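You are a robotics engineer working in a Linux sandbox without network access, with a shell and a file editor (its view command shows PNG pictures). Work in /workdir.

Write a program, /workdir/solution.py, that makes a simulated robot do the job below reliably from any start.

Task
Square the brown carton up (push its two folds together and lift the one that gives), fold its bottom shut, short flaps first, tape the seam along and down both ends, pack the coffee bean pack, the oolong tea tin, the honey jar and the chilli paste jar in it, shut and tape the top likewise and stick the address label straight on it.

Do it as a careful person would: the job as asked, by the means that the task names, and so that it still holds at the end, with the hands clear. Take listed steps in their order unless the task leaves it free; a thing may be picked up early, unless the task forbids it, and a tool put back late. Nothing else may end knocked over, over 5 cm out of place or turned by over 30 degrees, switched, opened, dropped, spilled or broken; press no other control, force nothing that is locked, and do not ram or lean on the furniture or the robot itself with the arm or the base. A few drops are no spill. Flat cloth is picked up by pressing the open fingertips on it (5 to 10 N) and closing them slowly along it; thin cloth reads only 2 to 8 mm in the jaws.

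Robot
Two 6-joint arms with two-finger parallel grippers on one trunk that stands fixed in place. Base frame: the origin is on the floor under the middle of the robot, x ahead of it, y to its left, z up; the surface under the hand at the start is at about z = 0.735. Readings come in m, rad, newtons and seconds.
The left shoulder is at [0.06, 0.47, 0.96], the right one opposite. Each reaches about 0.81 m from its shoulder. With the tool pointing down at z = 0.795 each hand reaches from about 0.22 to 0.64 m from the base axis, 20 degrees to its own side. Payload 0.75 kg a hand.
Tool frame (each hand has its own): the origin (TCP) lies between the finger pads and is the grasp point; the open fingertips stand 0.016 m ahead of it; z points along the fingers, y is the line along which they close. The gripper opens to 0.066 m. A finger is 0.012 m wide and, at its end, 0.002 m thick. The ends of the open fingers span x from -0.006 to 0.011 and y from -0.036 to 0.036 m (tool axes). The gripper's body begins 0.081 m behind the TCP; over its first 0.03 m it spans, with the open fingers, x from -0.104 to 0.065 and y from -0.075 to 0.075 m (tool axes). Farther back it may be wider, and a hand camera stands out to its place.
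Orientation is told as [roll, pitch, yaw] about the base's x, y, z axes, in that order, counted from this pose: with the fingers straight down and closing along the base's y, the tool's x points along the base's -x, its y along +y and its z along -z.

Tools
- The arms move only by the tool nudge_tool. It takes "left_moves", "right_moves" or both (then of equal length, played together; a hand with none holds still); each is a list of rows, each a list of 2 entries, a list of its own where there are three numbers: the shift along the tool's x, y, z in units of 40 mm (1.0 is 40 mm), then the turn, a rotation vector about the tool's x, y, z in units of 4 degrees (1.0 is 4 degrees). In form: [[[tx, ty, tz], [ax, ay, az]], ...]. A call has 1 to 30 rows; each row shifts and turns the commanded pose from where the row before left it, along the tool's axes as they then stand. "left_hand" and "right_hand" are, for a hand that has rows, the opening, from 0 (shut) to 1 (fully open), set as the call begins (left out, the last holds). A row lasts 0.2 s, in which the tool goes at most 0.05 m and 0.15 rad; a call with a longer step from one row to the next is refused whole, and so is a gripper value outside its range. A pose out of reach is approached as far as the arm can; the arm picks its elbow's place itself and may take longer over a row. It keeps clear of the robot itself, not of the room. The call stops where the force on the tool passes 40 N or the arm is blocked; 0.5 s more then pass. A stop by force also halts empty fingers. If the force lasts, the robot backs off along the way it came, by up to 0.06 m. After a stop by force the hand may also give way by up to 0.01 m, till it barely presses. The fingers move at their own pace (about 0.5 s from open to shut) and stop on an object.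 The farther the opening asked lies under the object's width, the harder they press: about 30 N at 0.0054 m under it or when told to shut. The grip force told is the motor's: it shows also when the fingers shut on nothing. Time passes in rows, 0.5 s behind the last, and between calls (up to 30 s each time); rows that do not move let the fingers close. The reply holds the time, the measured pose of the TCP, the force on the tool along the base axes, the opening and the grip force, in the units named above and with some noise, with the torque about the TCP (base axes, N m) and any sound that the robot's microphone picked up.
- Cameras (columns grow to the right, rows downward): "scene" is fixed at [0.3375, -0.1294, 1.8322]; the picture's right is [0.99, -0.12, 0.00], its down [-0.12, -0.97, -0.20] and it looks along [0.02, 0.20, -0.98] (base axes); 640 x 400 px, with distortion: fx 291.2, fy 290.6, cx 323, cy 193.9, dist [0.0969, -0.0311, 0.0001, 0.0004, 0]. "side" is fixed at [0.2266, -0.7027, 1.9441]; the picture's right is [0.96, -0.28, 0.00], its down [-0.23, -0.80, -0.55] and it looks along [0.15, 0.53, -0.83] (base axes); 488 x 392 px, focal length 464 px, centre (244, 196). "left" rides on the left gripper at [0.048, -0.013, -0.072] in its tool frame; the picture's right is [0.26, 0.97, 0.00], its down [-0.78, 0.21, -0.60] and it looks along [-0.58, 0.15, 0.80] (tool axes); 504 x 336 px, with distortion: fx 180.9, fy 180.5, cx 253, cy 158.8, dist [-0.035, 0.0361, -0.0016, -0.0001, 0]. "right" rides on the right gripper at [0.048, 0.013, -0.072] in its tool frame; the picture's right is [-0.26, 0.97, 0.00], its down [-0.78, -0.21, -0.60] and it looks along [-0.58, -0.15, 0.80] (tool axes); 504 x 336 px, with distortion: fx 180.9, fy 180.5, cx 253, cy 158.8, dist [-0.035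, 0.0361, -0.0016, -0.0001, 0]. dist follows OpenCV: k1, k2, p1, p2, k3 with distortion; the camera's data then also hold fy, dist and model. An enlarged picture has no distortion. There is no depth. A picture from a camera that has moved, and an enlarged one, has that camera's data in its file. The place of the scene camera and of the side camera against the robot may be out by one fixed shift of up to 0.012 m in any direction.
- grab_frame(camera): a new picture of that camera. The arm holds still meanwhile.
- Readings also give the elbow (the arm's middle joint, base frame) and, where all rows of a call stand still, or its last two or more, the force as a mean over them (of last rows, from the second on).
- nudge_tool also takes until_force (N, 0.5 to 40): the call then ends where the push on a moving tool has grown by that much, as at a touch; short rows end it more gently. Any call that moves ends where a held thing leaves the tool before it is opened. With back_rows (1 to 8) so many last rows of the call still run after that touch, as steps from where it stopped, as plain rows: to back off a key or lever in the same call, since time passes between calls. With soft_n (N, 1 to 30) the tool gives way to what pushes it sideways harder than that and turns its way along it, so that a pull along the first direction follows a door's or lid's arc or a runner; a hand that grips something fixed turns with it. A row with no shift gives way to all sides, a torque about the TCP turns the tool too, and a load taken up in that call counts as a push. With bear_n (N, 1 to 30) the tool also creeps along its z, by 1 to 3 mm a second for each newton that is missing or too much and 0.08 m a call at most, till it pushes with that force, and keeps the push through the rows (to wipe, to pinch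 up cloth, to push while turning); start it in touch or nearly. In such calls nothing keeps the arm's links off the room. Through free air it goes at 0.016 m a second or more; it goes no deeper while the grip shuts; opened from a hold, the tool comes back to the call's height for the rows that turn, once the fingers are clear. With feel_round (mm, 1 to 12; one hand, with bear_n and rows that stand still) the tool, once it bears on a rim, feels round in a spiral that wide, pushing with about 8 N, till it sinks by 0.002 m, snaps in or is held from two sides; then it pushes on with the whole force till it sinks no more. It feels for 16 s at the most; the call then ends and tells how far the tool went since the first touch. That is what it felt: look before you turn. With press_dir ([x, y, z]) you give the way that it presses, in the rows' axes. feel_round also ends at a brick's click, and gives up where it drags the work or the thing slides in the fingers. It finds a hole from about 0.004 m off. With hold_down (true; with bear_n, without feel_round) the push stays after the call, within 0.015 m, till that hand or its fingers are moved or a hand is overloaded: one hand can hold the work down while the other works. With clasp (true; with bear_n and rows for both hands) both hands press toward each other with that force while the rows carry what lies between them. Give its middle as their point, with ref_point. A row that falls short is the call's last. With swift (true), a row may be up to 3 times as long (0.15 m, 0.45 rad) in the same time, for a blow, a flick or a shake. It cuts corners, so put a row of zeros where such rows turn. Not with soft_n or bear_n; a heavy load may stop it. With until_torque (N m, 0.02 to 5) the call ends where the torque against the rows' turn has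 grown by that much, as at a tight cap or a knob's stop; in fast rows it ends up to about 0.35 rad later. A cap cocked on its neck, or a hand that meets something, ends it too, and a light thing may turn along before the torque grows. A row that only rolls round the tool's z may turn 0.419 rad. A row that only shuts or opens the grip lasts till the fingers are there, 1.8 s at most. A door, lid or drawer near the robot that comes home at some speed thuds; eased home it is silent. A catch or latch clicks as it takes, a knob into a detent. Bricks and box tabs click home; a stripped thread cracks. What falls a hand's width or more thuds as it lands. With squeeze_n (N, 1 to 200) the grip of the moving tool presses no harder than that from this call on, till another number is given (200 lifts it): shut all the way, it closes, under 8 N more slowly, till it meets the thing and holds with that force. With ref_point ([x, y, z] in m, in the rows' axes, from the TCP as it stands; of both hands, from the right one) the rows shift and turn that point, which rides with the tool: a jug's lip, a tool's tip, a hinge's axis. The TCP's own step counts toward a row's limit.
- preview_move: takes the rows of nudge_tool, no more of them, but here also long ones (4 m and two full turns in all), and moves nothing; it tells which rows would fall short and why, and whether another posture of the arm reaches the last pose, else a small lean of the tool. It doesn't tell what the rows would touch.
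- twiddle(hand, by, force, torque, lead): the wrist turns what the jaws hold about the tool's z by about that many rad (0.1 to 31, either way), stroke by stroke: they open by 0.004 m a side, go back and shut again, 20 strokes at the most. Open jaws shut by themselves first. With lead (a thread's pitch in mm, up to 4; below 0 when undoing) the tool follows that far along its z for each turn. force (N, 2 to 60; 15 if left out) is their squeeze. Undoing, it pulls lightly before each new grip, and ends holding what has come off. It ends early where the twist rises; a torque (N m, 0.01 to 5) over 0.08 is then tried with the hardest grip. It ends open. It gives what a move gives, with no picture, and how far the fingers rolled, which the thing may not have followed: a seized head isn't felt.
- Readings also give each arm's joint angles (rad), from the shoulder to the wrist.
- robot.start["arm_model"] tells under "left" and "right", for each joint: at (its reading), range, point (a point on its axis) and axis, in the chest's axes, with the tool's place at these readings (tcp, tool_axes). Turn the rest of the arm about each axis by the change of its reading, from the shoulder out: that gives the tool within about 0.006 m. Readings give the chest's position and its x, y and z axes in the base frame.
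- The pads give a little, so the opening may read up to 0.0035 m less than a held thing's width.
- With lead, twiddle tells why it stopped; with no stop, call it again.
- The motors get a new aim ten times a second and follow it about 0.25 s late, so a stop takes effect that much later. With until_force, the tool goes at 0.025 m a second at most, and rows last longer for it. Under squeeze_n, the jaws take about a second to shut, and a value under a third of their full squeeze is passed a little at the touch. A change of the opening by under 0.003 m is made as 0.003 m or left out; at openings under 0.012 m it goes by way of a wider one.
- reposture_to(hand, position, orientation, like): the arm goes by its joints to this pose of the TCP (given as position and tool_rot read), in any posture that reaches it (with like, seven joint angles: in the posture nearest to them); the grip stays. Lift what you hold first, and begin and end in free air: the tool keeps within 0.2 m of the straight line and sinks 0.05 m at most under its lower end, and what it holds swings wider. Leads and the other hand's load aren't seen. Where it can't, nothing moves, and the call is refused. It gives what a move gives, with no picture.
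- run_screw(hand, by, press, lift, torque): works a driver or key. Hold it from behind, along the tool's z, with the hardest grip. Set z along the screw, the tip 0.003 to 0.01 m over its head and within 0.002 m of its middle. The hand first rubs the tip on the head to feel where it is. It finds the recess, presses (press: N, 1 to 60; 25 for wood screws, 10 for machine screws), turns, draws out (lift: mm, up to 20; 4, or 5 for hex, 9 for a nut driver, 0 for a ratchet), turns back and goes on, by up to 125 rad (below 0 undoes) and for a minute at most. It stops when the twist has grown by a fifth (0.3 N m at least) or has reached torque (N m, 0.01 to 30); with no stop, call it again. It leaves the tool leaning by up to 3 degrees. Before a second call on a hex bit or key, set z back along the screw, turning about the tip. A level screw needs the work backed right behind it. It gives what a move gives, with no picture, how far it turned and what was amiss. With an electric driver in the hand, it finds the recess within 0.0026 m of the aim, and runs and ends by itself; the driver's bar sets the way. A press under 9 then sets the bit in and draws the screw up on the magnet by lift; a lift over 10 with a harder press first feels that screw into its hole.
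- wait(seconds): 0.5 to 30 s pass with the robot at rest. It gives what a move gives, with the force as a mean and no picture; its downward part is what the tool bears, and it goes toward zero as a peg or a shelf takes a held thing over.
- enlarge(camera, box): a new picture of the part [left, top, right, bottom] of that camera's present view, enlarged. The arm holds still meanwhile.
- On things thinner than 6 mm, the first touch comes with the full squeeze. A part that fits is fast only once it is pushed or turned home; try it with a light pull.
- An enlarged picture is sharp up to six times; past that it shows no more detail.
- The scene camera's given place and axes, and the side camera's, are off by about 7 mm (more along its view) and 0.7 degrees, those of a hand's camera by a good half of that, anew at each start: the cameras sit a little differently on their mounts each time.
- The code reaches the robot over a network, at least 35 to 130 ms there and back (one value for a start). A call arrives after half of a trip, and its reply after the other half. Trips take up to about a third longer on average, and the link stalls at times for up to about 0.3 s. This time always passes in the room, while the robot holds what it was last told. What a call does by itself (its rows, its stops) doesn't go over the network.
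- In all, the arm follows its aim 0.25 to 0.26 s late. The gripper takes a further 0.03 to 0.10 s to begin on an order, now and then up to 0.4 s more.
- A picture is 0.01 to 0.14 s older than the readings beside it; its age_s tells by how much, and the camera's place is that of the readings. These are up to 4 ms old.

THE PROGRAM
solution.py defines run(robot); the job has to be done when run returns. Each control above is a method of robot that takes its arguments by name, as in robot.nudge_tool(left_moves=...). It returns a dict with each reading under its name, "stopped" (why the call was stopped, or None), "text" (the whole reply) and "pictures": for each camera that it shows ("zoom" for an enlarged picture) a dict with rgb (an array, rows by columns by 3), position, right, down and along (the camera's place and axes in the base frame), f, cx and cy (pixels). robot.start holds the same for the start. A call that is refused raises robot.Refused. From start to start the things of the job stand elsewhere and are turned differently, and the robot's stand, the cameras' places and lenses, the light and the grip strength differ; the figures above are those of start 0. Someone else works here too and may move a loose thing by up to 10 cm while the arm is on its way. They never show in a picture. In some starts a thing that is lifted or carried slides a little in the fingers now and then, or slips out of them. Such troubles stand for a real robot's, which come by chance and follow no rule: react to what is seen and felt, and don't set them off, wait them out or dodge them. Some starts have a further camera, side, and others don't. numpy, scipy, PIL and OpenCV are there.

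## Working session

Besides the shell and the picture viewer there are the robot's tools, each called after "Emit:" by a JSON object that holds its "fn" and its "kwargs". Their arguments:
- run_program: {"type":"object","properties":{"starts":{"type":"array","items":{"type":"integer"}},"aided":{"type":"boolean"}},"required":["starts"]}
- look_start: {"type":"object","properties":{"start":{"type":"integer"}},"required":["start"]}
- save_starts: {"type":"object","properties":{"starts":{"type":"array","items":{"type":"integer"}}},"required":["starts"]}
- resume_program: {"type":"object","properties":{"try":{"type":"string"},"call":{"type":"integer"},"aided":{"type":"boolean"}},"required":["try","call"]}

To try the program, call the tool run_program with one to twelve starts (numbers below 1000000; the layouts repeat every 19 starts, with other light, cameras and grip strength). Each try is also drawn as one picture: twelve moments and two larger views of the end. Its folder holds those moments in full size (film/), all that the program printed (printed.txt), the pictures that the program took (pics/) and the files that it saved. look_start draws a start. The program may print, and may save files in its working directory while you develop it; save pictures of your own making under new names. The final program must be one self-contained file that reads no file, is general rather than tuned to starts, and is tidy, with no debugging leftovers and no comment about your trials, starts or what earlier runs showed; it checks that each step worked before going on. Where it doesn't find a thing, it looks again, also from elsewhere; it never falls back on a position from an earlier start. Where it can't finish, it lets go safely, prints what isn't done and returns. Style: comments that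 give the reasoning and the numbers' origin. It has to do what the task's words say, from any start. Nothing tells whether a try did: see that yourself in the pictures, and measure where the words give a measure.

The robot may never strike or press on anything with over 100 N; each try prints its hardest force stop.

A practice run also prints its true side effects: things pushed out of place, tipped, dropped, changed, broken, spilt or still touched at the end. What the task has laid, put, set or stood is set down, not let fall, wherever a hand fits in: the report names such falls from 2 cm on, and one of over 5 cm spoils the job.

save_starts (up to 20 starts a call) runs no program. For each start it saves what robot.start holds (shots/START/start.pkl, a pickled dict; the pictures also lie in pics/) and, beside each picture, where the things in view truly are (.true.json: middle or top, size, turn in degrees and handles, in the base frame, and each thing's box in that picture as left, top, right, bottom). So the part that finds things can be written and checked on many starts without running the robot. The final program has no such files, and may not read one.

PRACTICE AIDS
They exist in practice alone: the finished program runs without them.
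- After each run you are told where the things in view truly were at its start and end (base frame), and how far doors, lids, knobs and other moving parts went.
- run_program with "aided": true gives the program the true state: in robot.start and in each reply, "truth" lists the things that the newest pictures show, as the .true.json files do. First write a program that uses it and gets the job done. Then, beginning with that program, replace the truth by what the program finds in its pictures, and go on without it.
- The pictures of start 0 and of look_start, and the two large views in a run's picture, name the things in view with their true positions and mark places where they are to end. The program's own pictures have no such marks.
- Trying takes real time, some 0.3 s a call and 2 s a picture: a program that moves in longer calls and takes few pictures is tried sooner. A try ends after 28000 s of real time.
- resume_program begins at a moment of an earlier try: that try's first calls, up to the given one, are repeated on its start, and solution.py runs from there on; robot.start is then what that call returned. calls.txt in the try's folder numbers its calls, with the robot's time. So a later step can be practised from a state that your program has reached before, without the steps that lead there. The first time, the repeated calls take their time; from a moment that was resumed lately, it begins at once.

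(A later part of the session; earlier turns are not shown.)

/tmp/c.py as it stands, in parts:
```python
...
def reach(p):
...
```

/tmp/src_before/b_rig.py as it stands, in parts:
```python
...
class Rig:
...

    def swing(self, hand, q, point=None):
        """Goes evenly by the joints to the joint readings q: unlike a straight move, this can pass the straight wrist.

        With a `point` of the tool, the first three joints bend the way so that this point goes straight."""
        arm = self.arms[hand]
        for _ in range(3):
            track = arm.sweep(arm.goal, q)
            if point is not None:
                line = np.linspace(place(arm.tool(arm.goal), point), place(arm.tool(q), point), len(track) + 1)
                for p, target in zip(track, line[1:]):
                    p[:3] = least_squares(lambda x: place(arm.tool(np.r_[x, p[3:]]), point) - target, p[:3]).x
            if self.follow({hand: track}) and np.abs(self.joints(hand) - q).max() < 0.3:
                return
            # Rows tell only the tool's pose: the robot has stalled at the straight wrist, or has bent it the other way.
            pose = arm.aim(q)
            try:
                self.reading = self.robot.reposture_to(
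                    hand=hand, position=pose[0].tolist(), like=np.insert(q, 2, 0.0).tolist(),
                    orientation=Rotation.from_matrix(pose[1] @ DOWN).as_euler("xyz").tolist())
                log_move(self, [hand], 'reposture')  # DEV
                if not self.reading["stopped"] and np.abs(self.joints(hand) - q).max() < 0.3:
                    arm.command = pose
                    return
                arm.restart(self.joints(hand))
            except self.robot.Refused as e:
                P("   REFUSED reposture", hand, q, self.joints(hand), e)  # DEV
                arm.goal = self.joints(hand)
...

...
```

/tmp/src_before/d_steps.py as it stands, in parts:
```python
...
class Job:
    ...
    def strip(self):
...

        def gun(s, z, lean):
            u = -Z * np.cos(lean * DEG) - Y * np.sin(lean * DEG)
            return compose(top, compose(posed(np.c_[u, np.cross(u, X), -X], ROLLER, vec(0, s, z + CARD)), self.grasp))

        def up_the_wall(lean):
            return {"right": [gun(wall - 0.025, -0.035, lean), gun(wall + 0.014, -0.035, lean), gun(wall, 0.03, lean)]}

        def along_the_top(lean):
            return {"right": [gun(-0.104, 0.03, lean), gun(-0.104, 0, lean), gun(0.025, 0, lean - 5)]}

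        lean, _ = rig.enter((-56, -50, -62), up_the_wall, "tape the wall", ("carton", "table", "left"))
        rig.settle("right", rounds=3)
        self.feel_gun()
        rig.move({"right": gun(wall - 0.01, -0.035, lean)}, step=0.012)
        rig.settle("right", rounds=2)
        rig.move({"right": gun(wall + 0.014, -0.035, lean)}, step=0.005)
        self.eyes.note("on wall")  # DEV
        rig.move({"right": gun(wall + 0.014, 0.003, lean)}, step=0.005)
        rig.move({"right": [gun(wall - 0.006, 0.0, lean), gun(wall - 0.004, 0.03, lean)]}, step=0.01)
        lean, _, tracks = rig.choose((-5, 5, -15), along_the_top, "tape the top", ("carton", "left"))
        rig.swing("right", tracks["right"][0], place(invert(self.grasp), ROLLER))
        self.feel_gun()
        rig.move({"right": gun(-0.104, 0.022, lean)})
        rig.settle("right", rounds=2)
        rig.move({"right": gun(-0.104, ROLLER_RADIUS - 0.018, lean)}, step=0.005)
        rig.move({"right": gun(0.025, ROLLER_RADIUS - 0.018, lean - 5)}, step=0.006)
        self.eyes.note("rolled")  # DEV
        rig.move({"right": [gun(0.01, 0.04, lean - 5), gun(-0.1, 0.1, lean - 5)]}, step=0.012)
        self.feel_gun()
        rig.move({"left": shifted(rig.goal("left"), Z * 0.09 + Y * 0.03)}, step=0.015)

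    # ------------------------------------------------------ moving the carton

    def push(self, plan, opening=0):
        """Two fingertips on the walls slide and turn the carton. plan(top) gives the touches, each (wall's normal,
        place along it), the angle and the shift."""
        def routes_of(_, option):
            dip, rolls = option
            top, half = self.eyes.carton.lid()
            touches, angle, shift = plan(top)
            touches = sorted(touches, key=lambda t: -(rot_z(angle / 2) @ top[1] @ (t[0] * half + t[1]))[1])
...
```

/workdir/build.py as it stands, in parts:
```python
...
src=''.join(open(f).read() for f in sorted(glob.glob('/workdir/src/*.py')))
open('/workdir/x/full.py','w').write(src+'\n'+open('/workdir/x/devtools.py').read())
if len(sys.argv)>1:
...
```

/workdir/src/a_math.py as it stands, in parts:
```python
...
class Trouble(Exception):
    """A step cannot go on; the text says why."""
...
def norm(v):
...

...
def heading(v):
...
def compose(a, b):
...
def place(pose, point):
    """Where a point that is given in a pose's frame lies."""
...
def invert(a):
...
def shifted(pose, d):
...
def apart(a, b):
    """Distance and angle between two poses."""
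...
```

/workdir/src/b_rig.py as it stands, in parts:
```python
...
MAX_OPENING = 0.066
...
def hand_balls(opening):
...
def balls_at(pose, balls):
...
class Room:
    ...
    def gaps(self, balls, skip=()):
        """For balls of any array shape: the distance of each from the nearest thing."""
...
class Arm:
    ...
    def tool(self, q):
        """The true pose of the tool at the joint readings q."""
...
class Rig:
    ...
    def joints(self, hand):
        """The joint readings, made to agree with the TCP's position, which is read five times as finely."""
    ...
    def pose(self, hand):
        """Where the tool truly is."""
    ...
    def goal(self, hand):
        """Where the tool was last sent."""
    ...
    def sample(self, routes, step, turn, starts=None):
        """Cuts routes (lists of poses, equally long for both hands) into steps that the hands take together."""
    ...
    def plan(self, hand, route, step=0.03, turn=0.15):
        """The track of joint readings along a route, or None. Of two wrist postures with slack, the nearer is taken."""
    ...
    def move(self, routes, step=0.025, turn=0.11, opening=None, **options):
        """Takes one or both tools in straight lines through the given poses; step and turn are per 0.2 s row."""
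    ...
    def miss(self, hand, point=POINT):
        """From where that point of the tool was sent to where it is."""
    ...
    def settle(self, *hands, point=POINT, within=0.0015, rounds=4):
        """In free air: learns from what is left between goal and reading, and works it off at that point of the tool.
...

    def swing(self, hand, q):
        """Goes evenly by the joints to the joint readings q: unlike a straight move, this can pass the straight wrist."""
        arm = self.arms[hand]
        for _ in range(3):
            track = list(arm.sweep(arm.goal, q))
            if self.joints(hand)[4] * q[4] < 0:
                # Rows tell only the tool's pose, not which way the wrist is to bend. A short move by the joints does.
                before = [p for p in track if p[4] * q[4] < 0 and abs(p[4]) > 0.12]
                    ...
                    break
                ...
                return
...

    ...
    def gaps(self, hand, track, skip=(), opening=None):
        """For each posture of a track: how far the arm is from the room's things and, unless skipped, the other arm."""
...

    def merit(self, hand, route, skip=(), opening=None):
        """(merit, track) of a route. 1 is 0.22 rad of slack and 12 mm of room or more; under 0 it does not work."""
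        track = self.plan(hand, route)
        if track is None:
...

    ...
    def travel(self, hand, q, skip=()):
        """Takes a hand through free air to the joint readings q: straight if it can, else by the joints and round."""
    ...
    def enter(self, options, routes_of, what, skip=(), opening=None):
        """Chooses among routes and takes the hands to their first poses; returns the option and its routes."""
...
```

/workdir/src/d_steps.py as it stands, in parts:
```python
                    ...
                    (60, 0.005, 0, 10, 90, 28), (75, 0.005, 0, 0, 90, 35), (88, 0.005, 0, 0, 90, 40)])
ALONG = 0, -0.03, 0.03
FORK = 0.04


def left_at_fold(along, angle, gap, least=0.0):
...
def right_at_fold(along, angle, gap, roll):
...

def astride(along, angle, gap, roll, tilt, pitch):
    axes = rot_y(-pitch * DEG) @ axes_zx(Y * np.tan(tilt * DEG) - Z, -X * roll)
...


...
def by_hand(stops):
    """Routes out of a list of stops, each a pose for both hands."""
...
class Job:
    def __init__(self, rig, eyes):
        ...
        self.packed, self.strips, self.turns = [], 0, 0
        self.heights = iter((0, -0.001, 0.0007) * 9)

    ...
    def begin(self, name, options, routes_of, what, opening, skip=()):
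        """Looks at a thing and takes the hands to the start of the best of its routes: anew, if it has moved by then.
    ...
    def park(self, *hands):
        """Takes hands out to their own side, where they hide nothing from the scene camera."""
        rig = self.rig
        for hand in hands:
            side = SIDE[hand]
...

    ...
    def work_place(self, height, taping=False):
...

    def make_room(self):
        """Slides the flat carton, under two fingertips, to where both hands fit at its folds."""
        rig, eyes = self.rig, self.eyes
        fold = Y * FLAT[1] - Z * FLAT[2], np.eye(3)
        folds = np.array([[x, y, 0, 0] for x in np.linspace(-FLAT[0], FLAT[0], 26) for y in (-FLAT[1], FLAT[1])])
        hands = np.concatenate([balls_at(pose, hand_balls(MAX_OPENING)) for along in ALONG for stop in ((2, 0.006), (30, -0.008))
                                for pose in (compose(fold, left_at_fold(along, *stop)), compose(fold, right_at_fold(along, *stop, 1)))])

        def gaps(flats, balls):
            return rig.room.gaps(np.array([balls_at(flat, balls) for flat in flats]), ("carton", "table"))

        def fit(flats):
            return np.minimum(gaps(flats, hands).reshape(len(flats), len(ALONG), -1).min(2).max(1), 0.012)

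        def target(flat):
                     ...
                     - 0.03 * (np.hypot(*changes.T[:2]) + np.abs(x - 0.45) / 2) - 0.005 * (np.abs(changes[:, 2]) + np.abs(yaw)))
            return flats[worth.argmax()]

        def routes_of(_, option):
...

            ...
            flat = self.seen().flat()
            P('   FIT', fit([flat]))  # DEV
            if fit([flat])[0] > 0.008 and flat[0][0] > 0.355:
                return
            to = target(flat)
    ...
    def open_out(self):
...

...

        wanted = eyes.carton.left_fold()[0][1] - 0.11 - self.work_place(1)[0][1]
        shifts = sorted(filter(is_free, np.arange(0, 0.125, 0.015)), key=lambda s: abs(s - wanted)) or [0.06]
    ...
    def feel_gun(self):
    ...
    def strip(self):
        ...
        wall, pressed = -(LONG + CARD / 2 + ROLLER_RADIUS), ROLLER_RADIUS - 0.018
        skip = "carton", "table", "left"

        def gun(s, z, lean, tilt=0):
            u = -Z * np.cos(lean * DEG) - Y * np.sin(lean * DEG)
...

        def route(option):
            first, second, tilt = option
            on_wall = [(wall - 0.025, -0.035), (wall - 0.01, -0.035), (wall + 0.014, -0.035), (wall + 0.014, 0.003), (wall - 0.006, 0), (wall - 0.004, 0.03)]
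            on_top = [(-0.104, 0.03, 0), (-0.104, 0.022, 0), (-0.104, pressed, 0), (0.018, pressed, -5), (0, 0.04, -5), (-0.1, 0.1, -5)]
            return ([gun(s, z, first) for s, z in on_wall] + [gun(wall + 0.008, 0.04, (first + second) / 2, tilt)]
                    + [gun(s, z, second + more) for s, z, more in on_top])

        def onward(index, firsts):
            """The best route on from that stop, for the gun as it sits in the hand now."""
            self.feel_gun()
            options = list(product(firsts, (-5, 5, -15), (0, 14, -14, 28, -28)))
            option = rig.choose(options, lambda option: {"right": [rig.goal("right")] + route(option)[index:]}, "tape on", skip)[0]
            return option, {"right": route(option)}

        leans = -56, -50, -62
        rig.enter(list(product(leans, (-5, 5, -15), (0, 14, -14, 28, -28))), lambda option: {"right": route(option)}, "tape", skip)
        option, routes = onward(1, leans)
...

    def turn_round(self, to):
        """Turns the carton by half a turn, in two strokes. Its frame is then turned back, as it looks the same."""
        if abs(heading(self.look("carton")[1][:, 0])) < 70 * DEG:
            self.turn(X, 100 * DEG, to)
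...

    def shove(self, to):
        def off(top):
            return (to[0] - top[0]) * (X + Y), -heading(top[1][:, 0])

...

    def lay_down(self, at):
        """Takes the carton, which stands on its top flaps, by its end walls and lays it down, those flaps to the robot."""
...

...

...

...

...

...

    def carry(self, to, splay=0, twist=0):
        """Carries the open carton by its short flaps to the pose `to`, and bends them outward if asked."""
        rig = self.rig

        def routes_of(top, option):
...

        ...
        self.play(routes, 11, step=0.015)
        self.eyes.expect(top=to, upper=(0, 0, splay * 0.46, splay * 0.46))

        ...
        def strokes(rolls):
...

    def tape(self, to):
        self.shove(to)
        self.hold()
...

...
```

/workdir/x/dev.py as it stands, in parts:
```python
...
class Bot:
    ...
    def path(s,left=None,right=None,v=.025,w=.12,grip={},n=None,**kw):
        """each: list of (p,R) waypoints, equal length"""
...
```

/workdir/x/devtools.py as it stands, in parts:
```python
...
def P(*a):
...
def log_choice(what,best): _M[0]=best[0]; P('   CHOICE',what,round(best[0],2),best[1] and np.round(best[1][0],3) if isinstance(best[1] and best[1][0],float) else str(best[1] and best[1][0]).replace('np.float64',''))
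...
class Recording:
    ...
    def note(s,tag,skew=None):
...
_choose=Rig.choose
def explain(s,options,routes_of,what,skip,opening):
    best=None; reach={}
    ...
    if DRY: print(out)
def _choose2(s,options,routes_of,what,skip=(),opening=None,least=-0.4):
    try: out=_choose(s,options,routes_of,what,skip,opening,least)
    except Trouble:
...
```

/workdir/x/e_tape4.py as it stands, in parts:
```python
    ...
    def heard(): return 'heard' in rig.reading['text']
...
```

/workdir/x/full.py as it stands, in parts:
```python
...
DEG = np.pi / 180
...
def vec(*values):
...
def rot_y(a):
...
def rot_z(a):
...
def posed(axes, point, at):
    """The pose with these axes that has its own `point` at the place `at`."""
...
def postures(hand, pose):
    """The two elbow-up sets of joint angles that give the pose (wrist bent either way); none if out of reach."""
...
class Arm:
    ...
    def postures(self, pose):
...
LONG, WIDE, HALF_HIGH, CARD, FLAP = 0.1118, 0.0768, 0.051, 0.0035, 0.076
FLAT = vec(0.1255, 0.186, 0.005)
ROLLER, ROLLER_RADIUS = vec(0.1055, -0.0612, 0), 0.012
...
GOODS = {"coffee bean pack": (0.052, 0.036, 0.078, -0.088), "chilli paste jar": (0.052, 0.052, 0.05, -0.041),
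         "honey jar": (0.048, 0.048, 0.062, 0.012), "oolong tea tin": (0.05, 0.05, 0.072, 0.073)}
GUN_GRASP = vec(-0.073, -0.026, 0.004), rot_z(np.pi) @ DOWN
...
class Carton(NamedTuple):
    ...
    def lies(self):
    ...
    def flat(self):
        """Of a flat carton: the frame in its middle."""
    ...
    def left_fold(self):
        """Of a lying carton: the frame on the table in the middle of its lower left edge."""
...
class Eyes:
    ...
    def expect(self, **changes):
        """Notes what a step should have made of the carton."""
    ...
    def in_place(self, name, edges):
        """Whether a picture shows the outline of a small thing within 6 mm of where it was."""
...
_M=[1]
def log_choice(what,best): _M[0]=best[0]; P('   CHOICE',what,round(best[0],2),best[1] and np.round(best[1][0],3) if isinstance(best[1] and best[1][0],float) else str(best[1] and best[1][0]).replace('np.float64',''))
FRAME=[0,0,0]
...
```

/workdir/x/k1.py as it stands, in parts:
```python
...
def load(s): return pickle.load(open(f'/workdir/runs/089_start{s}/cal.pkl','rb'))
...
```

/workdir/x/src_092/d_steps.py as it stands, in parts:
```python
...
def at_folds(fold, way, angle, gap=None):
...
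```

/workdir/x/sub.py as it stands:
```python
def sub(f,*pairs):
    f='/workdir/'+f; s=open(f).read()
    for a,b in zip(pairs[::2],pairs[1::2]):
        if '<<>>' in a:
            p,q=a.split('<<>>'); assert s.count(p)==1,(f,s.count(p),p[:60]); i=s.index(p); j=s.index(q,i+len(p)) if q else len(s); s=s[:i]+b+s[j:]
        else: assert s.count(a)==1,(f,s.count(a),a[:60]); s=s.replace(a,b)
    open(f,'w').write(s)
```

```bash
cd /workdir && cat > /tmp/p3.py <<'E'
import sys; sys.path.insert(0,'/workdir/x')
from sub import sub
sub('src/d_steps.py',
'''    def work_place(self, height, taping=False):<<>>    # ------------------------------------------------------------ squaring''','''    def work_place(self, taping=False):
        """Where the standing carton is worked on."""
        at = {name: pose[0][1] for name, pose in self.eyes.at.items()}
        height = self.eyes.carton.top[0][2] if not self.eyes.carton.lies() else BOTTOM_UP
        y = max(0.02, at["label"] + 0.4 if height < 0.9 else 0)
        if not taping:
            y = min(y, 0.09, *(at[name] - 0.31 for name in GOODS if name not in self.packed))
        x = max(0.4, self.eyes.corner[0] + 0.085)
        return vec(x, max(y, at["gun"] + 0.2, x - 0.415), height), np.eye(3)

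''',
'self.work_place(1)[0][1]','self.work_place()[0][1]',
'ALONG = 0, -0.03, 0.03\n','ALONG = 0, -0.03, 0.03\nBOTTOM_UP, UPRIGHT = 0.912, 0.838\n',
'''    def turn_round(self, to):
        """Turns the carton by half a turn, in two strokes. Its frame is then turned back, as it looks the same."""
''','''    def turn_round(self):
        """Turns the carton by half a turn, in two strokes. Its frame is then turned back, as it looks the same."""
        to = self.work_place(True)
''',
'''    def shove(self, to):
''','''    def shove(self, taping=False):
        to = self.work_place(taping)

''',
'def lay_down(self, at):','def lay_down(self):',
'''        rig = self.rig
        pivot = ''','''        rig, at = self.rig, vec(0.47, self.work_place()[0][1], 0)
        pivot = ''',
'''    def carry(self, to, splay=0, twist=0):
        """Carries the open carton by its short flaps to the pose `to`, and bends them outward if asked."""
        rig = self.rig
''','''    def carry(self, splay=0):
        """Carries the open carton by its short flaps to the work place, and bends them outward if asked."""
        rig, to = self.rig, self.work_place()
        twist = 0 if splay else 2.5 if self.twist is None else np.clip(self.twist + self.seen().skew, -5, 10)
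''',
'self.eyes.expect(top=to, upper=(0, 0, splay * 0.46, splay * 0.46))','self.eyes.expect(top=to, skew=0, upper=(0, 0, splay * 0.46, splay * 0.46))\n        self.twist = twist',
'        self.heights = iter','        self.twist = None\n        self.heights = iter',
'''    def tape(self, to):
        self.shove(to)''','''    def tape(self):
        self.shove(True)''',
'''    def steps(self):<<>>    def unsplay''','''    def in_place(self):
        top = self.seen().top
        return norm(top[0] - self.work_place()[0]) < 0.025 and abs(heading(top[1][:, 0])) < 7 * DEG

    def steps(self):
        seen = self.seen

        def shutting(end, start):
            return [(f"short{end}", partial(self.fold_short, start), lambda: min(seen().upper[2:]) > 28),
                    (f"long{end}", self.fold_long, lambda: min(seen().upper[:2]) > 28),
                    (f"tape{end}a", self.tape, lambda: self.strips > 2 * end - 2),
                    (f"turn{end}", self.turn_round, lambda: self.turns == end, 5),
                    (f"tape{end}b", self.tape, lambda: self.strips == 2 * end)]

        return [("square", self.square, lambda: seen().skew < 8, 6),
                ("up1", partial(self.bring_up, BOTTOM_UP), lambda: not seen().lies()),
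                ("carry1", self.carry, lambda: self.twist is not None and self.in_place() and abs(seen().skew) < 3),
                *shutting(1, -25),
                ("lay", self.lay_down, lambda: seen().lies()),
                ("up2", partial(self.bring_up, UPRIGHT), lambda: not seen().lies()),
                ("carry2", partial(self.carry, -70), lambda: self.in_place() and max(seen().upper[2:]) < -20),
                ("splay", partial(self.bend_long, 0, -70, -26), lambda: max(seen().upper[:2]) < -15),
                *((name.split()[0], partial(self.pack, name), lambda name=name: name in self.packed) for name in GOODS),
                ("unsplay", self.unsplay, lambda: min(seen().upper[:2]) > -12),
                *shutting(2, -50),
                ("back", self.shove, self.in_place),
                ("label", self.stick_label, lambda: "feeder" in self.rig.room.things)]

''')
E
python3 /tmp/p3.py && ./build.py e1.py && time T=3 C=330 ./dry $(seq 0 18)
```

```text
layout 0 sim 1005 s cpu 9 s pack the chilli paste jar 0.64; pack the honey jar 0.96
layout 1 sim 1004 s cpu 9 s pack the chilli paste jar 0.64; pack the honey jar 0.96
layout 3 sim 1083 s cpu 11 s open the carton out 0.48; take the far flap 0.8; lay the carton down 0.63 30; carry the carton 0.74; pack the coffee bean pack 0.88; pack the chilli paste jar 0.52; pack the honey jar 0.95
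layout 2 sim 1085 s cpu 11 s squeeze the folds 0.95; open the carton out -0.02; move the carton 0.9; take the far flap 0.8; pack the coffee bean pack 0.88; pack the chilli paste jar 0.52; pack the honey jar 0.95
layout 5 sim 997 s cpu 9 s take the tape gun 0.72 0; take the tape gun 0.72 0; pack the chilli paste jar 0.64; pack the honey jar 0.96; take the tape gun 0.72 0; take the tape gun 0.72 0
layout 4 sim 1056 s cpu 11 s take the far flap 0.8; carry the carton 0.86; pack the coffee bean pack 0.88; pack the chilli paste jar 0.52; pack the honey jar 0.95
layout 7 sim 1006 s cpu 10 s pack the chilli paste jar 0.69; pack the honey jar 0.96
layout 6 sim 1075 s cpu 13 s slide the flat carton 0.87; open the carton out 0.5; carry the carton 0.49; pack the chilli paste jar 0.69; pack the honey jar 0.96; fold the near flap 0.96
trying to square: there is no room or reach to squeeze the folds
TROUBLE square could not square
layout 8 sim 54 s cpu 5 s squeeze the folds -0.4 None; squeeze the folds -0.4 None; squeeze the folds -0.4 None; squeeze the folds -0.4 None; squeeze the folds -0.4 None; squeeze the folds -0.4 None
layout 9 sim 1009 s cpu 10 s take the tape gun 0.66 0; put the tape gun back 0.65 0; take the tape gun 0.66 0; put the tape gun back 0.65 0; pack the coffee bean pack 0.98; pack the chilli paste jar 0.52; pack the honey jar 0.95; take the tape gun 0.66 0; put the tape gun back 0.65 0; take the tape gun 0.66 0; put the tape gun b
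layout 10 sim 1026 s cpu 10 s take the tape gun 0.39 0; take the tape gun 0.39 0; pack the chilli paste jar 0.69; pack the honey jar 0.96; take the tape gun 0.39 0; tape 0.86; tape on 0.86; take the tape gun 0.39 0
layout 11 sim 1049 s cpu 10 s take the far flap 0.8; take the tape gun 0.73 0; put the tape gun back 0.71 0; take the tape gun 0.73 0; put the tape gun back 0.71 0; pack the coffee bean pack 0.88; pack the chilli paste jar 0.52; pack the honey jar 0.95; take the tape gun 0.73 0; put the tape gun back 0.71 0; take the tape gun 0.
layout 12 sim 1039 s cpu 9 s pack the chilli paste jar 0.69; pack the honey jar 0.96
layout 13 sim 1047 s cpu 11 s fold the near flap 0.67; pack the chilli paste jar 0.69; pack the honey jar 0.96; fold the near flap 0.78; move the carton 0.85; smooth the label 0.97
layout 14 sim 1012 s cpu 10 s pack the chilli paste jar 0.64; pack the honey jar 0.96
layout 15 sim 1054 s cpu 10 s pack the chilli paste jar 0.69; pack the honey jar 0.96
layout 16 sim 1034 s cpu 12 s open the carton out 0.81; pack the chilli paste jar 0.64; pack the honey jar 0.96
layout 17 sim 997 s cpu 12 s open the carton out 0.79; pack the chilli paste jar 0.64; pack the honey jar 0.96
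layout 18 sim 1026 s cpu 11 s pack the chilli paste jar 0.69; pack the honey jar 0.96
real	1m47.236s
user	3m26.813s
sys	0m1.437s
```

```bash
cd /workdir && grep -v "^CK" /tmp/dry/8/log.txt | head -8 | cut -c1-260; grep "FIT\|SLIDE" /tmp/dry/2/log.txt /tmp/dry/3/log.txt /tmp/dry/6/log.txt| cut -c1-100; python3 - <<'E'
import sys; sys.path.insert(0,'/workdir/x')
from full import *
for l in(8,2,3):
    things,at,corner,carton=pickle.load(open(f'/workdir/x/lay/{l}.pkl','rb')); print(l,corner[:2],{n[:6]:(np.round(p[0][:2],3).tolist(),round(heading(p[1][:,0])/DEG)) for n,p in at.items()},np.round(things['tray'][0][0][0],3),round(heading(things['tray'][0][0][1][:,0])/DEG))
E
PHI=44 T=2 C=250 ./dry 8 10 12 13 15 18 9 | sed 's/pack the [a-z ]*[0-9.]*;\?//g; s/take the tape gun [0-9. ]*;\?//g'
```

```text
   CHOICE park 1.0 0.8
   CHOICE park 1.0 0.8
STEP square
   FIT [-0.0109]
   SLIDE [45.  0.  0.] -9 [0.0002]
   CHOICE slide the flat carton 1.0 (82, (1, -1))
   FIT [0.0002]
   SLIDE [60. 10.  0.] 15 [0.012]
/tmp/dry/2/log.txt:   FIT [-0.0127]
/tmp/dry/2/log.txt:   SLIDE [-45. -20.   0.] 18 [0.0114]
/tmp/dry/2/log.txt:   FIT [0.0114]
/tmp/dry/3/log.txt:   FIT [0.0051]
/tmp/dry/3/log.txt:   SLIDE [0. 0. 0.] 3 [0.012]
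/tmp/dry/3/log.txt:   FIT [0.012]
/tmp/dry/6/log.txt:   FIT [-0.0068]
/tmp/dry/6/log.txt:   SLIDE [-60. -10.   0.] 12 [0.012]
/tmp/dry/6/log.txt:   FIT [0.012]
8 [0.214 0.703] {'carton': ([0.363, 0.108], -2), 'gun': ([0.435, -0.147], 1), 'label': ([0.384, -0.297], -1), 'coffee': ([0.427, 0.44], 51), 'chilli': ([0.3, 0.423], 0), 'honey ': ([0.354, 0.494], 0), 'oolong': ([0.372, 0.368], 0)} [0.354 0.437 0.742] 51
2 [0.27  0.627] {'carton': ([0.415, 0.016], -6), 'gun': ([0.49, -0.234], 2), 'label': ([0.444, -0.392], 0), 'coffee': ([0.44, 0.287], 171), 'chilli': ([0.363, 0.392], 0), 'honey ': ([0.453, 0.378], 0), 'oolong': ([0.348, 0.302], 0)} [0.394 0.327 0.742] 81
3 [0.22  0.533] {'carton': ([0.373, -0.07], -1), 'gun': ([0.453, -0.307], 2), 'label': ([0.396, -0.471], 0), 'coffee': ([0.516, 0.222], 9), 'chilli': ([0.412, 0.297], 0), 'honey ': ([0.501, 0.31], 0), 'oolong': ([0.426, 0.209], 0)} [0.461 0.256 0.742] 6
TROUBLE square could not square
layout 8 sim 54 s cpu 5 s squeeze the folds -0.4 None; squeeze the folds -0.4 None; squeeze the folds -0.4 None; squeeze the folds -0.4 None; squeeze the folds -0.4 None; squeeze the folds -0.4 None
TROUBLE tape1a could not tape1a
layout 12 sim 341 s cpu 3 s tape -0.4 None; tape -0.4 None; tape -0.4 None
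layout 10 sim 1043 s cpu 11 s  tape 0.9; tape on 0.9;  tape 0.9; tape on 0.9;    tape 0.86; tape on 0.86; take the tape 
layout 13 sim 1055 s cpu 11 s fold the near flap 0.67;   fold the near flap 0.78; move the carton 0.85; smooth the label 0.97
TROUBLE tape2a could not tape2a
layout 15 sim 935 s cpu 12 s  
TROUBLE tape1a could not tape1a
layout 18 sim 370 s cpu 4 s tape -0.4 None; tape -0.4 None; tape -0.4 None
layout 9 sim 1030 s cpu 11 s  put the tape gun back 0.57 0;  put the tape gun back 0.57 0;    
```

```bash
cd /workdir && grep "FIT\|SLIDE\|WHY" /tmp/dry/8/log.txt | head -7 | cut -c1-300; for l in 12 15 18; do grep "WHY" /tmp/dry/$l/log.txt | head -1 | cut -c1-300; grep "^   CHOICE tape" /tmp/dry/$l/log.txt | head -3; done
```

```text
   FIT [-0.0109]
   SLIDE [45.  0.  0.] -9 [0.0002]
   FIT [0.0002]
   SLIDE [60. 10.  0.] 15 [0.012]
   FIT [0.012]
WHY squeeze the folds -0.67 (0.06, 0, 1) | left slack 0.51 @14/25 oolong -4@21 b14 | right slack 0.19 @3/17 [0.7 1.  0.9 0.2 1.1 0.6]gun -8@2 b8
   FIT [0.012]
WHY tape -9.00 (-56, -5, 0) | right no track [0.41, 0.4, 0.38, 0.22, 0.24, 0.12, 0.51, 0.9, 0.93, 0.99, 0.48, 0.4, 0.74]
   CHOICE tape -0.4 None
   CHOICE tape -0.4 None
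   CHOICE tape -0.4 None
   CHOICE tape 1.0 (-62, -15, -28)
   CHOICE tape on 1.0 (-62, -15, -28)
   CHOICE tape on 1.0 (-62, -15, -28)
WHY tape -9.00 (-56, -5, 0) | right no track [0.43, 0.42, 0.4, 0.23, 0.26, 0.14, 0.48, 1.0, 1.02, 1.01, 0.64, 0.57, 0.84]
   CHOICE tape -0.4 None
   CHOICE tape -0.4 None
   CHOICE tape -0.4 None
```

```bash
cd /workdir && cat > /tmp/p4.py <<'E'
import sys; sys.path.insert(0,'/workdir/x')
from sub import sub
sub('src/d_steps.py',
'''(wall - 0.006, 0), (wall - 0.004, 0.03)]
''','''(wall - 0.006, 0)]
''',
'''            return ([gun(s, z, first) for s, z in on_wall] + [gun(wall + 0.008, 0.04, (first + second) / 2, tilt)]
                    + [gun(s, z, second + more) for s, z, more in on_top])
''','''            between_them = [gun(wall - 0.004, 0.035, first, tilt / 2), gun(wall + 0.008, 0.04, (first + second) / 2, tilt)]
            return [gun(s, z, first) for s, z in on_wall] + between_them + [gun(s, z, second + more) for s, z, more in on_top]
''',
'''            options = list(product(firsts, (-5, 5, -15), (0, 14, -14, 28, -28)))
            option = rig.choose(options, lambda''','''            option = rig.choose(options(firsts), lambda''',
'''        def onward(index''','''        def options(firsts):
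            return list(product(firsts, (-5, 5, -15), (0, -14, -28, -40)))

        def onward(index''',
'rig.enter(list(product(leans, (-5, 5, -15), (0, 14, -14, 28, -28))), lambda','rig.enter(options(leans), lambda',
'''    def make_room(self):<<>>        def gaps(flats''','''    def make_room(self):
        """Slides the flat carton, under two fingertips, to where both hands fit at its folds."""
        rig, eyes = self.rig, self.eyes
        fold = Y * FLAT[1] - Z * FLAT[2], np.eye(3)
        folds = np.array([[x, y, 0, 0] for x in np.linspace(-FLAT[0], FLAT[0], 26) for y in (-FLAT[1], FLAT[1])])
        hands = np.concatenate([balls_at(pose, hand_balls(MAX_OPENING)) for along in ALONG for stop in ((2, 0.006), (30, -0.008))
                                for pose in at_folds(fold, (0, along, 1), *stop).values()])

        def merit(flat):
            return rig.best(SQUEEZES, partial(squeezing, compose(flat, fold)), ("carton", "table"), MAX_OPENING, enough=0.7)[0]

''',
'''            return flats[worth.argmax()]
''','''            # That is a quick guess. The best places by it are tried with the whole move, and the arms' reach.
            best = -np.inf, flat
            for index in np.argsort(-worth)[:40]:
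                if best[0] < worth[index] + 0.0084:
                    best = max(best, (worth[index] + 0.012 * min(merit(flats[index]), 0.7), flats[index]), key=lambda pair: pair[0])
            return best[1]
''',
'''            P('   FIT', fit([flat]))  # DEV
            if fit([flat])[0] > 0.008 and flat[0][0] > 0.355:
''','''            P('   FIT', fit([flat]), round(merit(flat), 2))  # DEV
            if merit(flat) > 0.55 and flat[0][0] > 0.355:
''',
'''        def hands(option, angle, gap, up=0.0):<<>>        points = {''','''        def hands(option, *stop):
            return {hand: shifted(pose, Z * raised[hand]) for hand, pose in at_folds(eyes.carton.left_fold(), option, *stop).items()}

        def routes_of(_, option):
            routes = squeezing(eyes.carton.left_fold(), option)
            return {hand: [shifted(pose, Z * raised[hand]) for pose in route] for hand, route in routes.items()}

        _, option, _ = self.begin("carton", SQUEEZES, routes_of, "squeeze the folds", MAX_OPENING, ("table",))
''',
'''def astride(''','''def at_folds(fold, option, angle, gap, up=0.0):
    shift, along, roll = option
    fold = shifted(fold, Z * up - Y * shift * max(angle - 25, 0) / 35)
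    return {"left": compose(fold, left_at_fold(along, angle, gap)),
            "right": compose(fold, right_at_fold(along, angle, min(gap, -0.008) if angle > 40 else gap, roll))}


def squeezing(fold, option):
    stops = ((2, 0.008, 0.05), (2, 0.006), (2, -0.007), (20, -0.012), (30, -0.009), (45, -0.004), (60, -0.002),
             (45, -0.005), (30, -0.005), (20, -0.004), (20, 0.008), (20, 0.01, 0.06))
    return by_hand([at_folds(fold, option, *stop) for stop in stops])


def astride(''',
'BOTTOM_UP, UPRIGHT =','SQUEEZES = list(product((0, 0.03, 0.06, 0.09), ALONG, (1, -1)))\nBOTTOM_UP, UPRIGHT =')
sub('src/b_rig.py','''    def choose(self<<>>    def travel(''','''    def best(self, options, routes_of, skip=(), opening=None, enough=1.0):
        """(merit, choice) of the first option whose routes ({hand: poses}) are good enough, else of the best one.

        The choice is the option with its routes and tracks; None if even the best comes over 5 mm into a thing."""
        best = -0.4, None
        for option in options:
            routes, tracks, worst = routes_of(option), {}, 1.0
            for hand, route in routes.items():
                if worst > best[0]:
                    merit, tracks[hand] = self.merit(hand, route, tuple(skip) + tuple(routes), opening)
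                    worst = min(worst, merit)
            if worst > best[0]:
                best = worst, (option, routes, tracks)
            if worst >= enough:
                break
        return best

    def choose(self, options, routes_of, what, skip=(), opening=None):
        best = self.best(options, routes_of, skip, opening)
        log_choice(what, best)  # DEV
        if best[1] is None:
            raise Trouble(f"there is no room or reach to {what}")
        return best[1]

''')
sub('x/devtools.py','def _choose2(s,options,routes_of,what,skip=(),opening=None,least=-0.4):','def _choose2(s,options,routes_of,what,skip=(),opening=None):','skip,opening,least)','skip,opening)')
E
python3 /tmp/p4.py && ./build.py e1.py && PHI=44 T=2 C=250 ./dry 8 12 15 18 2 3 6 16 | sed 's/pack the [a-z ]*[0-9.]*;\?//g; s/take the tape gun [0-9. ]*;\?//g';  grep "FIT\|SLIDE" /tmp/dry/{8,2,3,6,16,15}/log.txt | cut -c10-100
```

```text
TROUBLE tape1a could not tape1a
layout 12 sim 341 s cpu 3 s tape -0.4 None; tape -0.4 None; tape -0.4 None
TROUBLE tape2a could not tape2a
layout 8 sim 957 s cpu 12 s squeeze the folds 0.92;  tape 0.7; tape on 0.7;  tape 0.7; tape on 0.7; carry the carton 0.61;   
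TROUBLE tape2a could not tape2a
layout 15 sim 934 s cpu 12 s   tape -0.4 None; tape -0.4 None; tape -0.4 None
TROUBLE tape2a could not tape2a
layout 18 sim 906 s cpu 12 s tape 0.58; tape on 0.58; tape 0.58; tape on 0.58;   tape -0.4 None; tape -0.4 None; tape -0.4 None
layout 2 sim 1105 s cpu 12 s squeeze the folds 0.95; open the carton out -0.02; move the carton 0.9; take the far flap 0.8;   
TROUBLE tape1a could not tape1a
layout 6 sim 371 s cpu 5 s slide the flat carton 0.87; open the carton out 0.5; tape -0.4 None; tape -0.4 None; tape -0.4 None
layout 3 sim 1089 s cpu 12 s open the carton out 0.48; take the far flap 0.8; put the tape gun back 0.93 0; put the tape gun back 0.93 0; lay the carton down 0.63 30; carry the carton 0.74;  
layout 16 sim 1039 s cpu 13 s open the carton out 0.81;   tape 0.19; tape on 0.19; tape 0.19; tape on 0.19
8/log.txt:   FIT [-0.0109] -0.4
8/log.txt:   SLIDE [45.  0.  0.] -12 [0.0115]
8/log.txt:   FIT [0.0115] 0.92
2/log.txt:   FIT [-0.0127] -0.4
2/log.txt:   SLIDE [-45. -20.   0.] 18 [0.0114]
2/log.txt:   FIT [0.0114] 0.95
3/log.txt:   FIT [0.0051] 0.39
3/log.txt:   SLIDE [0. 0. 0.] 3 [0.012]
3/log.txt:   FIT [0.012] 0.86
6/log.txt:   FIT [-0.0068] -0.4
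6/log.txt:   SLIDE [-60. -10.   0.] 12 [0.012]
6/log.txt:   FIT [0.012] 1.0
16/log.txt:   FIT [-0.0034] -0.34
16/log.txt:   SLIDE [-15.   0.   0.] 3 [0.012]
16/log.txt:   FIT [0.012] 1.0
15/log.txt:   FIT [0.0003] -0.1
15/log.txt:   SLIDE [-30.   0.   0.] 0 [0.012]
15/log.txt:   FIT [0.012] 1.0
```

```bash
cd /workdir && cat > x/k35.py <<'E'
import sys; sys.path.insert(0,'/workdir/x')
from full import *
np.set_printoptions(precision=2)
wall,pressed=-(LONG+CARD/2+ROLLER_RADIUS),ROLLER_RADIUS-.018
def route(top,phi,first,second,tilt,yaw=0):
    grasp=GUN_GRASP[0],rot_y(-phi*DEG)@GUN_GRASP[1]
    def gun(s,z,lean,tilt=0):
        u=-Z*np.cos(lean*DEG)-Y*np.sin(lean*DEG); axes=np.c_[u,np.cross(u,X),-X]@rot_y(tilt*DEG)
        return compose((top,rot_z(yaw*DEG)),compose(posed(axes,ROLLER,vec(0,s,z+CARD)),grasp))
    on_wall=[(wall-.025,-.035),(wall+.014,-.035),(wall+.014,.003),(wall-.006,0)]
    on_top=[(-.104,.03,0),(-.104,pressed,0),(.018,pressed,-5),(0,.04,-5),(-.1,.1,-5)]
    return [gun(s,z,first) for s,z in on_wall]+[gun(wall-.004,.035,first,tilt/2),gun(wall+.008,.04,(first+second)/2,tilt)]+[gun(s,z,second+m) for s,z,m in on_top]
if __name__=='__main__':
  for top in(vec(.4,.1,.912),vec(.4,.13,.838)):
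    for p in route(top,44,-56,-5,0): print([q[3:] for q in postures('right',p)])
    print()
E
python3 x/k35.py | sed 's/array//g'; python3 - <<'E'
import sys; sys.path.insert(0,'/workdir/x')
from full import *
print([(l,round(max(.4,c[0]+.085),2),round(max(.02,at['gun'][0][1]+.2),2),round(at['label'][0][1]+.4,2)) for l in range(19) for th,at,c,_ in [pickle.load(open(f'/workdir/x/lay/{l}.pkl','rb'))]].__repr__().replace('np.float64',''))
E
```

```text
[([ 3.03,  0.49, -1.95]), ([-0.11, -0.49,  1.19])]
[([-3.01,  0.48, -2.11]), ([ 0.13, -0.48,  1.03])]
[([-2.95,  0.32, -2.18]), ([ 0.19, -0.32,  0.96])]
[([-3.13,  0.34, -2.04]), ([ 0.02, -0.34,  1.11])]
[([-3.08,  0.19, -2.07]), ([ 0.06, -0.19,  1.07])]
[([-0.68,  0.63,  1.56]), ([ 2.47, -0.63, -1.58])]
[([-0.71,  1.28,  1.24]), ([ 2.43, -1.28, -1.91])]
[([-0.74,  1.18,  1.32]), ([ 2.4 , -1.18, -1.82])]
[([-0.7 ,  1.36,  1.27]), ([ 2.45, -1.36, -1.87])]
[([-0.68,  1.47,  1.17]), ([ 2.46, -1.47, -1.98])]
[([-0.64,  1.36,  1.14]), ([ 2.5 , -1.36, -2.  ])]

[([-3.09,  0.78, -2.04]), ([ 0.05, -0.78,  1.1 ])]
[([-2.94,  0.73, -2.12]), ([ 0.2 , -0.73,  1.03])]
[([-2.9 ,  0.6 , -2.16]), ([ 0.24, -0.6 ,  0.98])]
[([-2.99,  0.62, -2.11]), ([ 0.15, -0.62,  1.04])]
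[([-2.95,  0.49, -2.16]), ([ 0.19, -0.49,  0.98])]
[([-0.98,  0.51,  1.94]), ([ 2.16, -0.51, -1.2 ])]
[([-0.77,  1.15,  1.39]), ([ 2.38, -1.15, -1.75])]
[([-0.8 ,  1.07,  1.48]), ([ 2.34, -1.07, -1.66])]
[([-0.73,  1.27,  1.38]), ([ 2.41, -1.27, -1.76])]
[([-0.71,  1.32,  1.31]), ([ 2.43, -1.32, -1.83])]
[([-0.7 ,  1.2 ,  1.31]), ([ 2.44, -1.2 , -1.83])]

[(0, 0.4, 0.02, (0.01)), (1, 0.4, 0.02, (-0.05)), (2, 0.4, 0.02, (0.01)), (3, 0.4, 0.02, (-0.07)), (4, 0.4, 0.02, (-0.04)), (5, 0.4, 0.02, (0.0)), (6, 0.4, (0.12), (0.15)), (7, 0.4, (0.02), (0.05)), (8, 0.4, (0.05), (0.1)), (9, (0.42), 0.02, (-0.08)), (10, 0.4, (0.04), (0.1)), (11, (0.4), 0.02, (-0.07)), (12, 0.4, (0.08), (0.12)), (13, 0.4, (0.12), (0.16)), (14, 0.4, 0.02, (0.01)), (15, 0.4, (0.04), (0.08)), (16, 0.4, (0.02), (0.07)), (17, 0.4, 0.02, (-0.0)), (18, 0.4, (0.06), (0.1))]
```

```bash
cd /workdir && cat > /tmp/p5.py <<'E'
import sys; sys.path.insert(0,'/workdir/x')
from sub import sub
sub('src/d_steps.py',
'''        skip = "carton", "table", "left"
<<>>        self.feel_gun()
        rig.move({"left": shifted(rig.goal("left"), Z * 0.09''','''
        def gun(s, z, lean):
            u = -Z * np.cos(lean * DEG) - Y * np.sin(lean * DEG)
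            return compose(top, compose(posed(np.c_[u, np.cross(u, X), -X], ROLLER, vec(0, s, z + CARD)), self.grasp))

        def up_the_wall(lean):
            stops = (-0.025, -0.035), (-0.01, -0.035), (0.014, -0.035), (0.014, 0.003), (-0.007, 0)
            return [gun(wall + push, z, lean) for push, z in stops]

        def along_the_top(lean):
            stops = (-0.104, 0.035, 0), (-0.104, 0.022, 0), (-0.104, pressed, 0), (0.018, pressed, -5), (0, 0.04, -5), (-0.1, 0.1, -5)
            return [gun(s, z, lean + more) for s, z, more in stops]

        def choose(leans, route_of, roll):
            found = [(*rig.merit("right", route_of(lean), ("carton", "table", "left"), roll=roll), lean) for lean in leans]
            merit, track, lean = max(found, key=lambda one: min(one[0], 0.6))
            P('   CHOICE tape', round(merit, 2), f'({lean})')  # DEV
            if merit < -0.4:
                raise Trouble("there is no room or reach to run the tape gun")
            return lean, track[0]

        def stroke(route, speed):
            """Presses the roller on and rolls it; returns whether tape was heard to run off."""
            rig.move({"right": route[1]}, step=0.012)
            rig.settle("right", rounds=3)
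            rig.heard = ""
            rig.move({"right": route[2]}, step=0.005)
            rig.move({"right": route[3]}, step=speed)
            P('   RIPS', rig.heard.count("rip"), np.round(rig.miss("right") * 1000))  # DEV
            self.eyes.note("rolled")  # DEV
            rig.move({"right": route[4:]}, step=0.011)
            return "rip" in rig.heard

        for _ in range(2):
            lean, start = choose((-56, -50, -62, -68), up_the_wall, 0)
            rig.travel("right", start)
            before = self.grasp
            self.feel_gun()
            if apart(before, self.grasp)[1] < 4 * DEG:
                break
        stroke(up_the_wall(lean), 0.005)
        self.feel_gun()
        lean, start = choose((-5, 5, -15), along_the_top, rig.joints("right")[3])
        rig.swing("right", start, place(invert(self.grasp), ROLLER))
        self.feel_gun()
        stroke(along_the_top(lean), 0.006)
''')
sub('src/b_rig.py',
'''    def plan(self, hand, route, step=0.03, turn=0.15):<<>>        return max((t''','''    def plan(self, hand, route, roll=None):
        """The track of joint readings along a route, or None. Of two wrist postures with slack, the nearer is taken.

        With `roll`, the track has to begin with the forearm's roll within a good quarter turn of that."""
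        arm = self.arms[hand]
        poses = route[:1] + self.sample({hand: route[1:]}, 0.03, 0.15, {hand: route[0]})[hand]
        tracks = [arm.track(poses, q) for q in arm.postures(route[0]) if roll is None or abs(q[3] - roll) < 1.75]
''',
'def merit(self, hand, route, skip=(), opening=None):','def merit(self, hand, route, skip=(), opening=None, roll=None):',
'track = self.plan(hand, route)','track = self.plan(hand, route, roll)',
'''    def swing(self, hand, q):
        """Goes evenly by the joints to the joint readings q: unlike a straight move, this can pass the straight wrist."""
''','''    def swing(self, hand, q, point=None):
        """Goes evenly by the joints to the joint readings q: unlike a straight move, this can pass the straight wrist.

        With a `point` of the tool, the first three joints bend the way so that this point goes in a flat arc."""
''',
'''            if self.joints(hand)[4] * q[4] < 0:
''','''            if point is not None:
                line = np.linspace(place(arm.tool(arm.goal), point), place(arm.tool(q), point), len(track) + 1)[1:]
                for p, target, t in zip(track, line, np.linspace(0, np.pi, len(track) + 1)[1:]):
                    target = target + Z * 0.025 * np.sin(t)
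                    p[:3] = least_squares(lambda x: place(arm.tool(np.r_[x, p[3:]]), point) - target, p[:3]).x
            if self.joints(hand)[4] * q[4] < 0:
''')
E
python3 /tmp/p5.py && ./build.py e1.py && for p in 24 36 46; do PHI=$p T=2 C=400 ./dry 8 12 13 18 0 6 9 16 | sed 's/pack the [a-z ]*[0-9.]*;\?//g; s/[a-z ]* the [a-z ]* [-0-9. ]*;\?//g; s/sim.*cpu//' | cut -c1-110; done
```

```text
layout 12  10 s  
layout 8  13
layout 13  11
layout 18  12 s   tape 0.74
layout 0  9 s  
layout 6  13
layout 9  10
layout 16  13  
layout 12  10 s  
layout 8  15
layout 13  13
layout 18  14 s   tape 0.74
TROUBLE tape2a could not tape2a
layout 0  11 s  
layout 6  14 tape 0.66; tape 0.66; tape 0.73; tape 0.73
layout 9  10
layout 16  13  
layout 12  11 s tape 0.91; tape 0.91;  
layout 8  13
layout 13  12 tape 0.86; tape 0.86;
TROUBLE tape2b could not tape2b
layout 18  14 s tape 0.99; tape 0.99;   tape 0.74
layout 0  11 s  
trying to tape2b:back
layout 6  14 tape 0.86;None; tape 0.86;None;None;None
layout 9  12
TROUBLE tape2a could not tape2a
layout 16  14  
```

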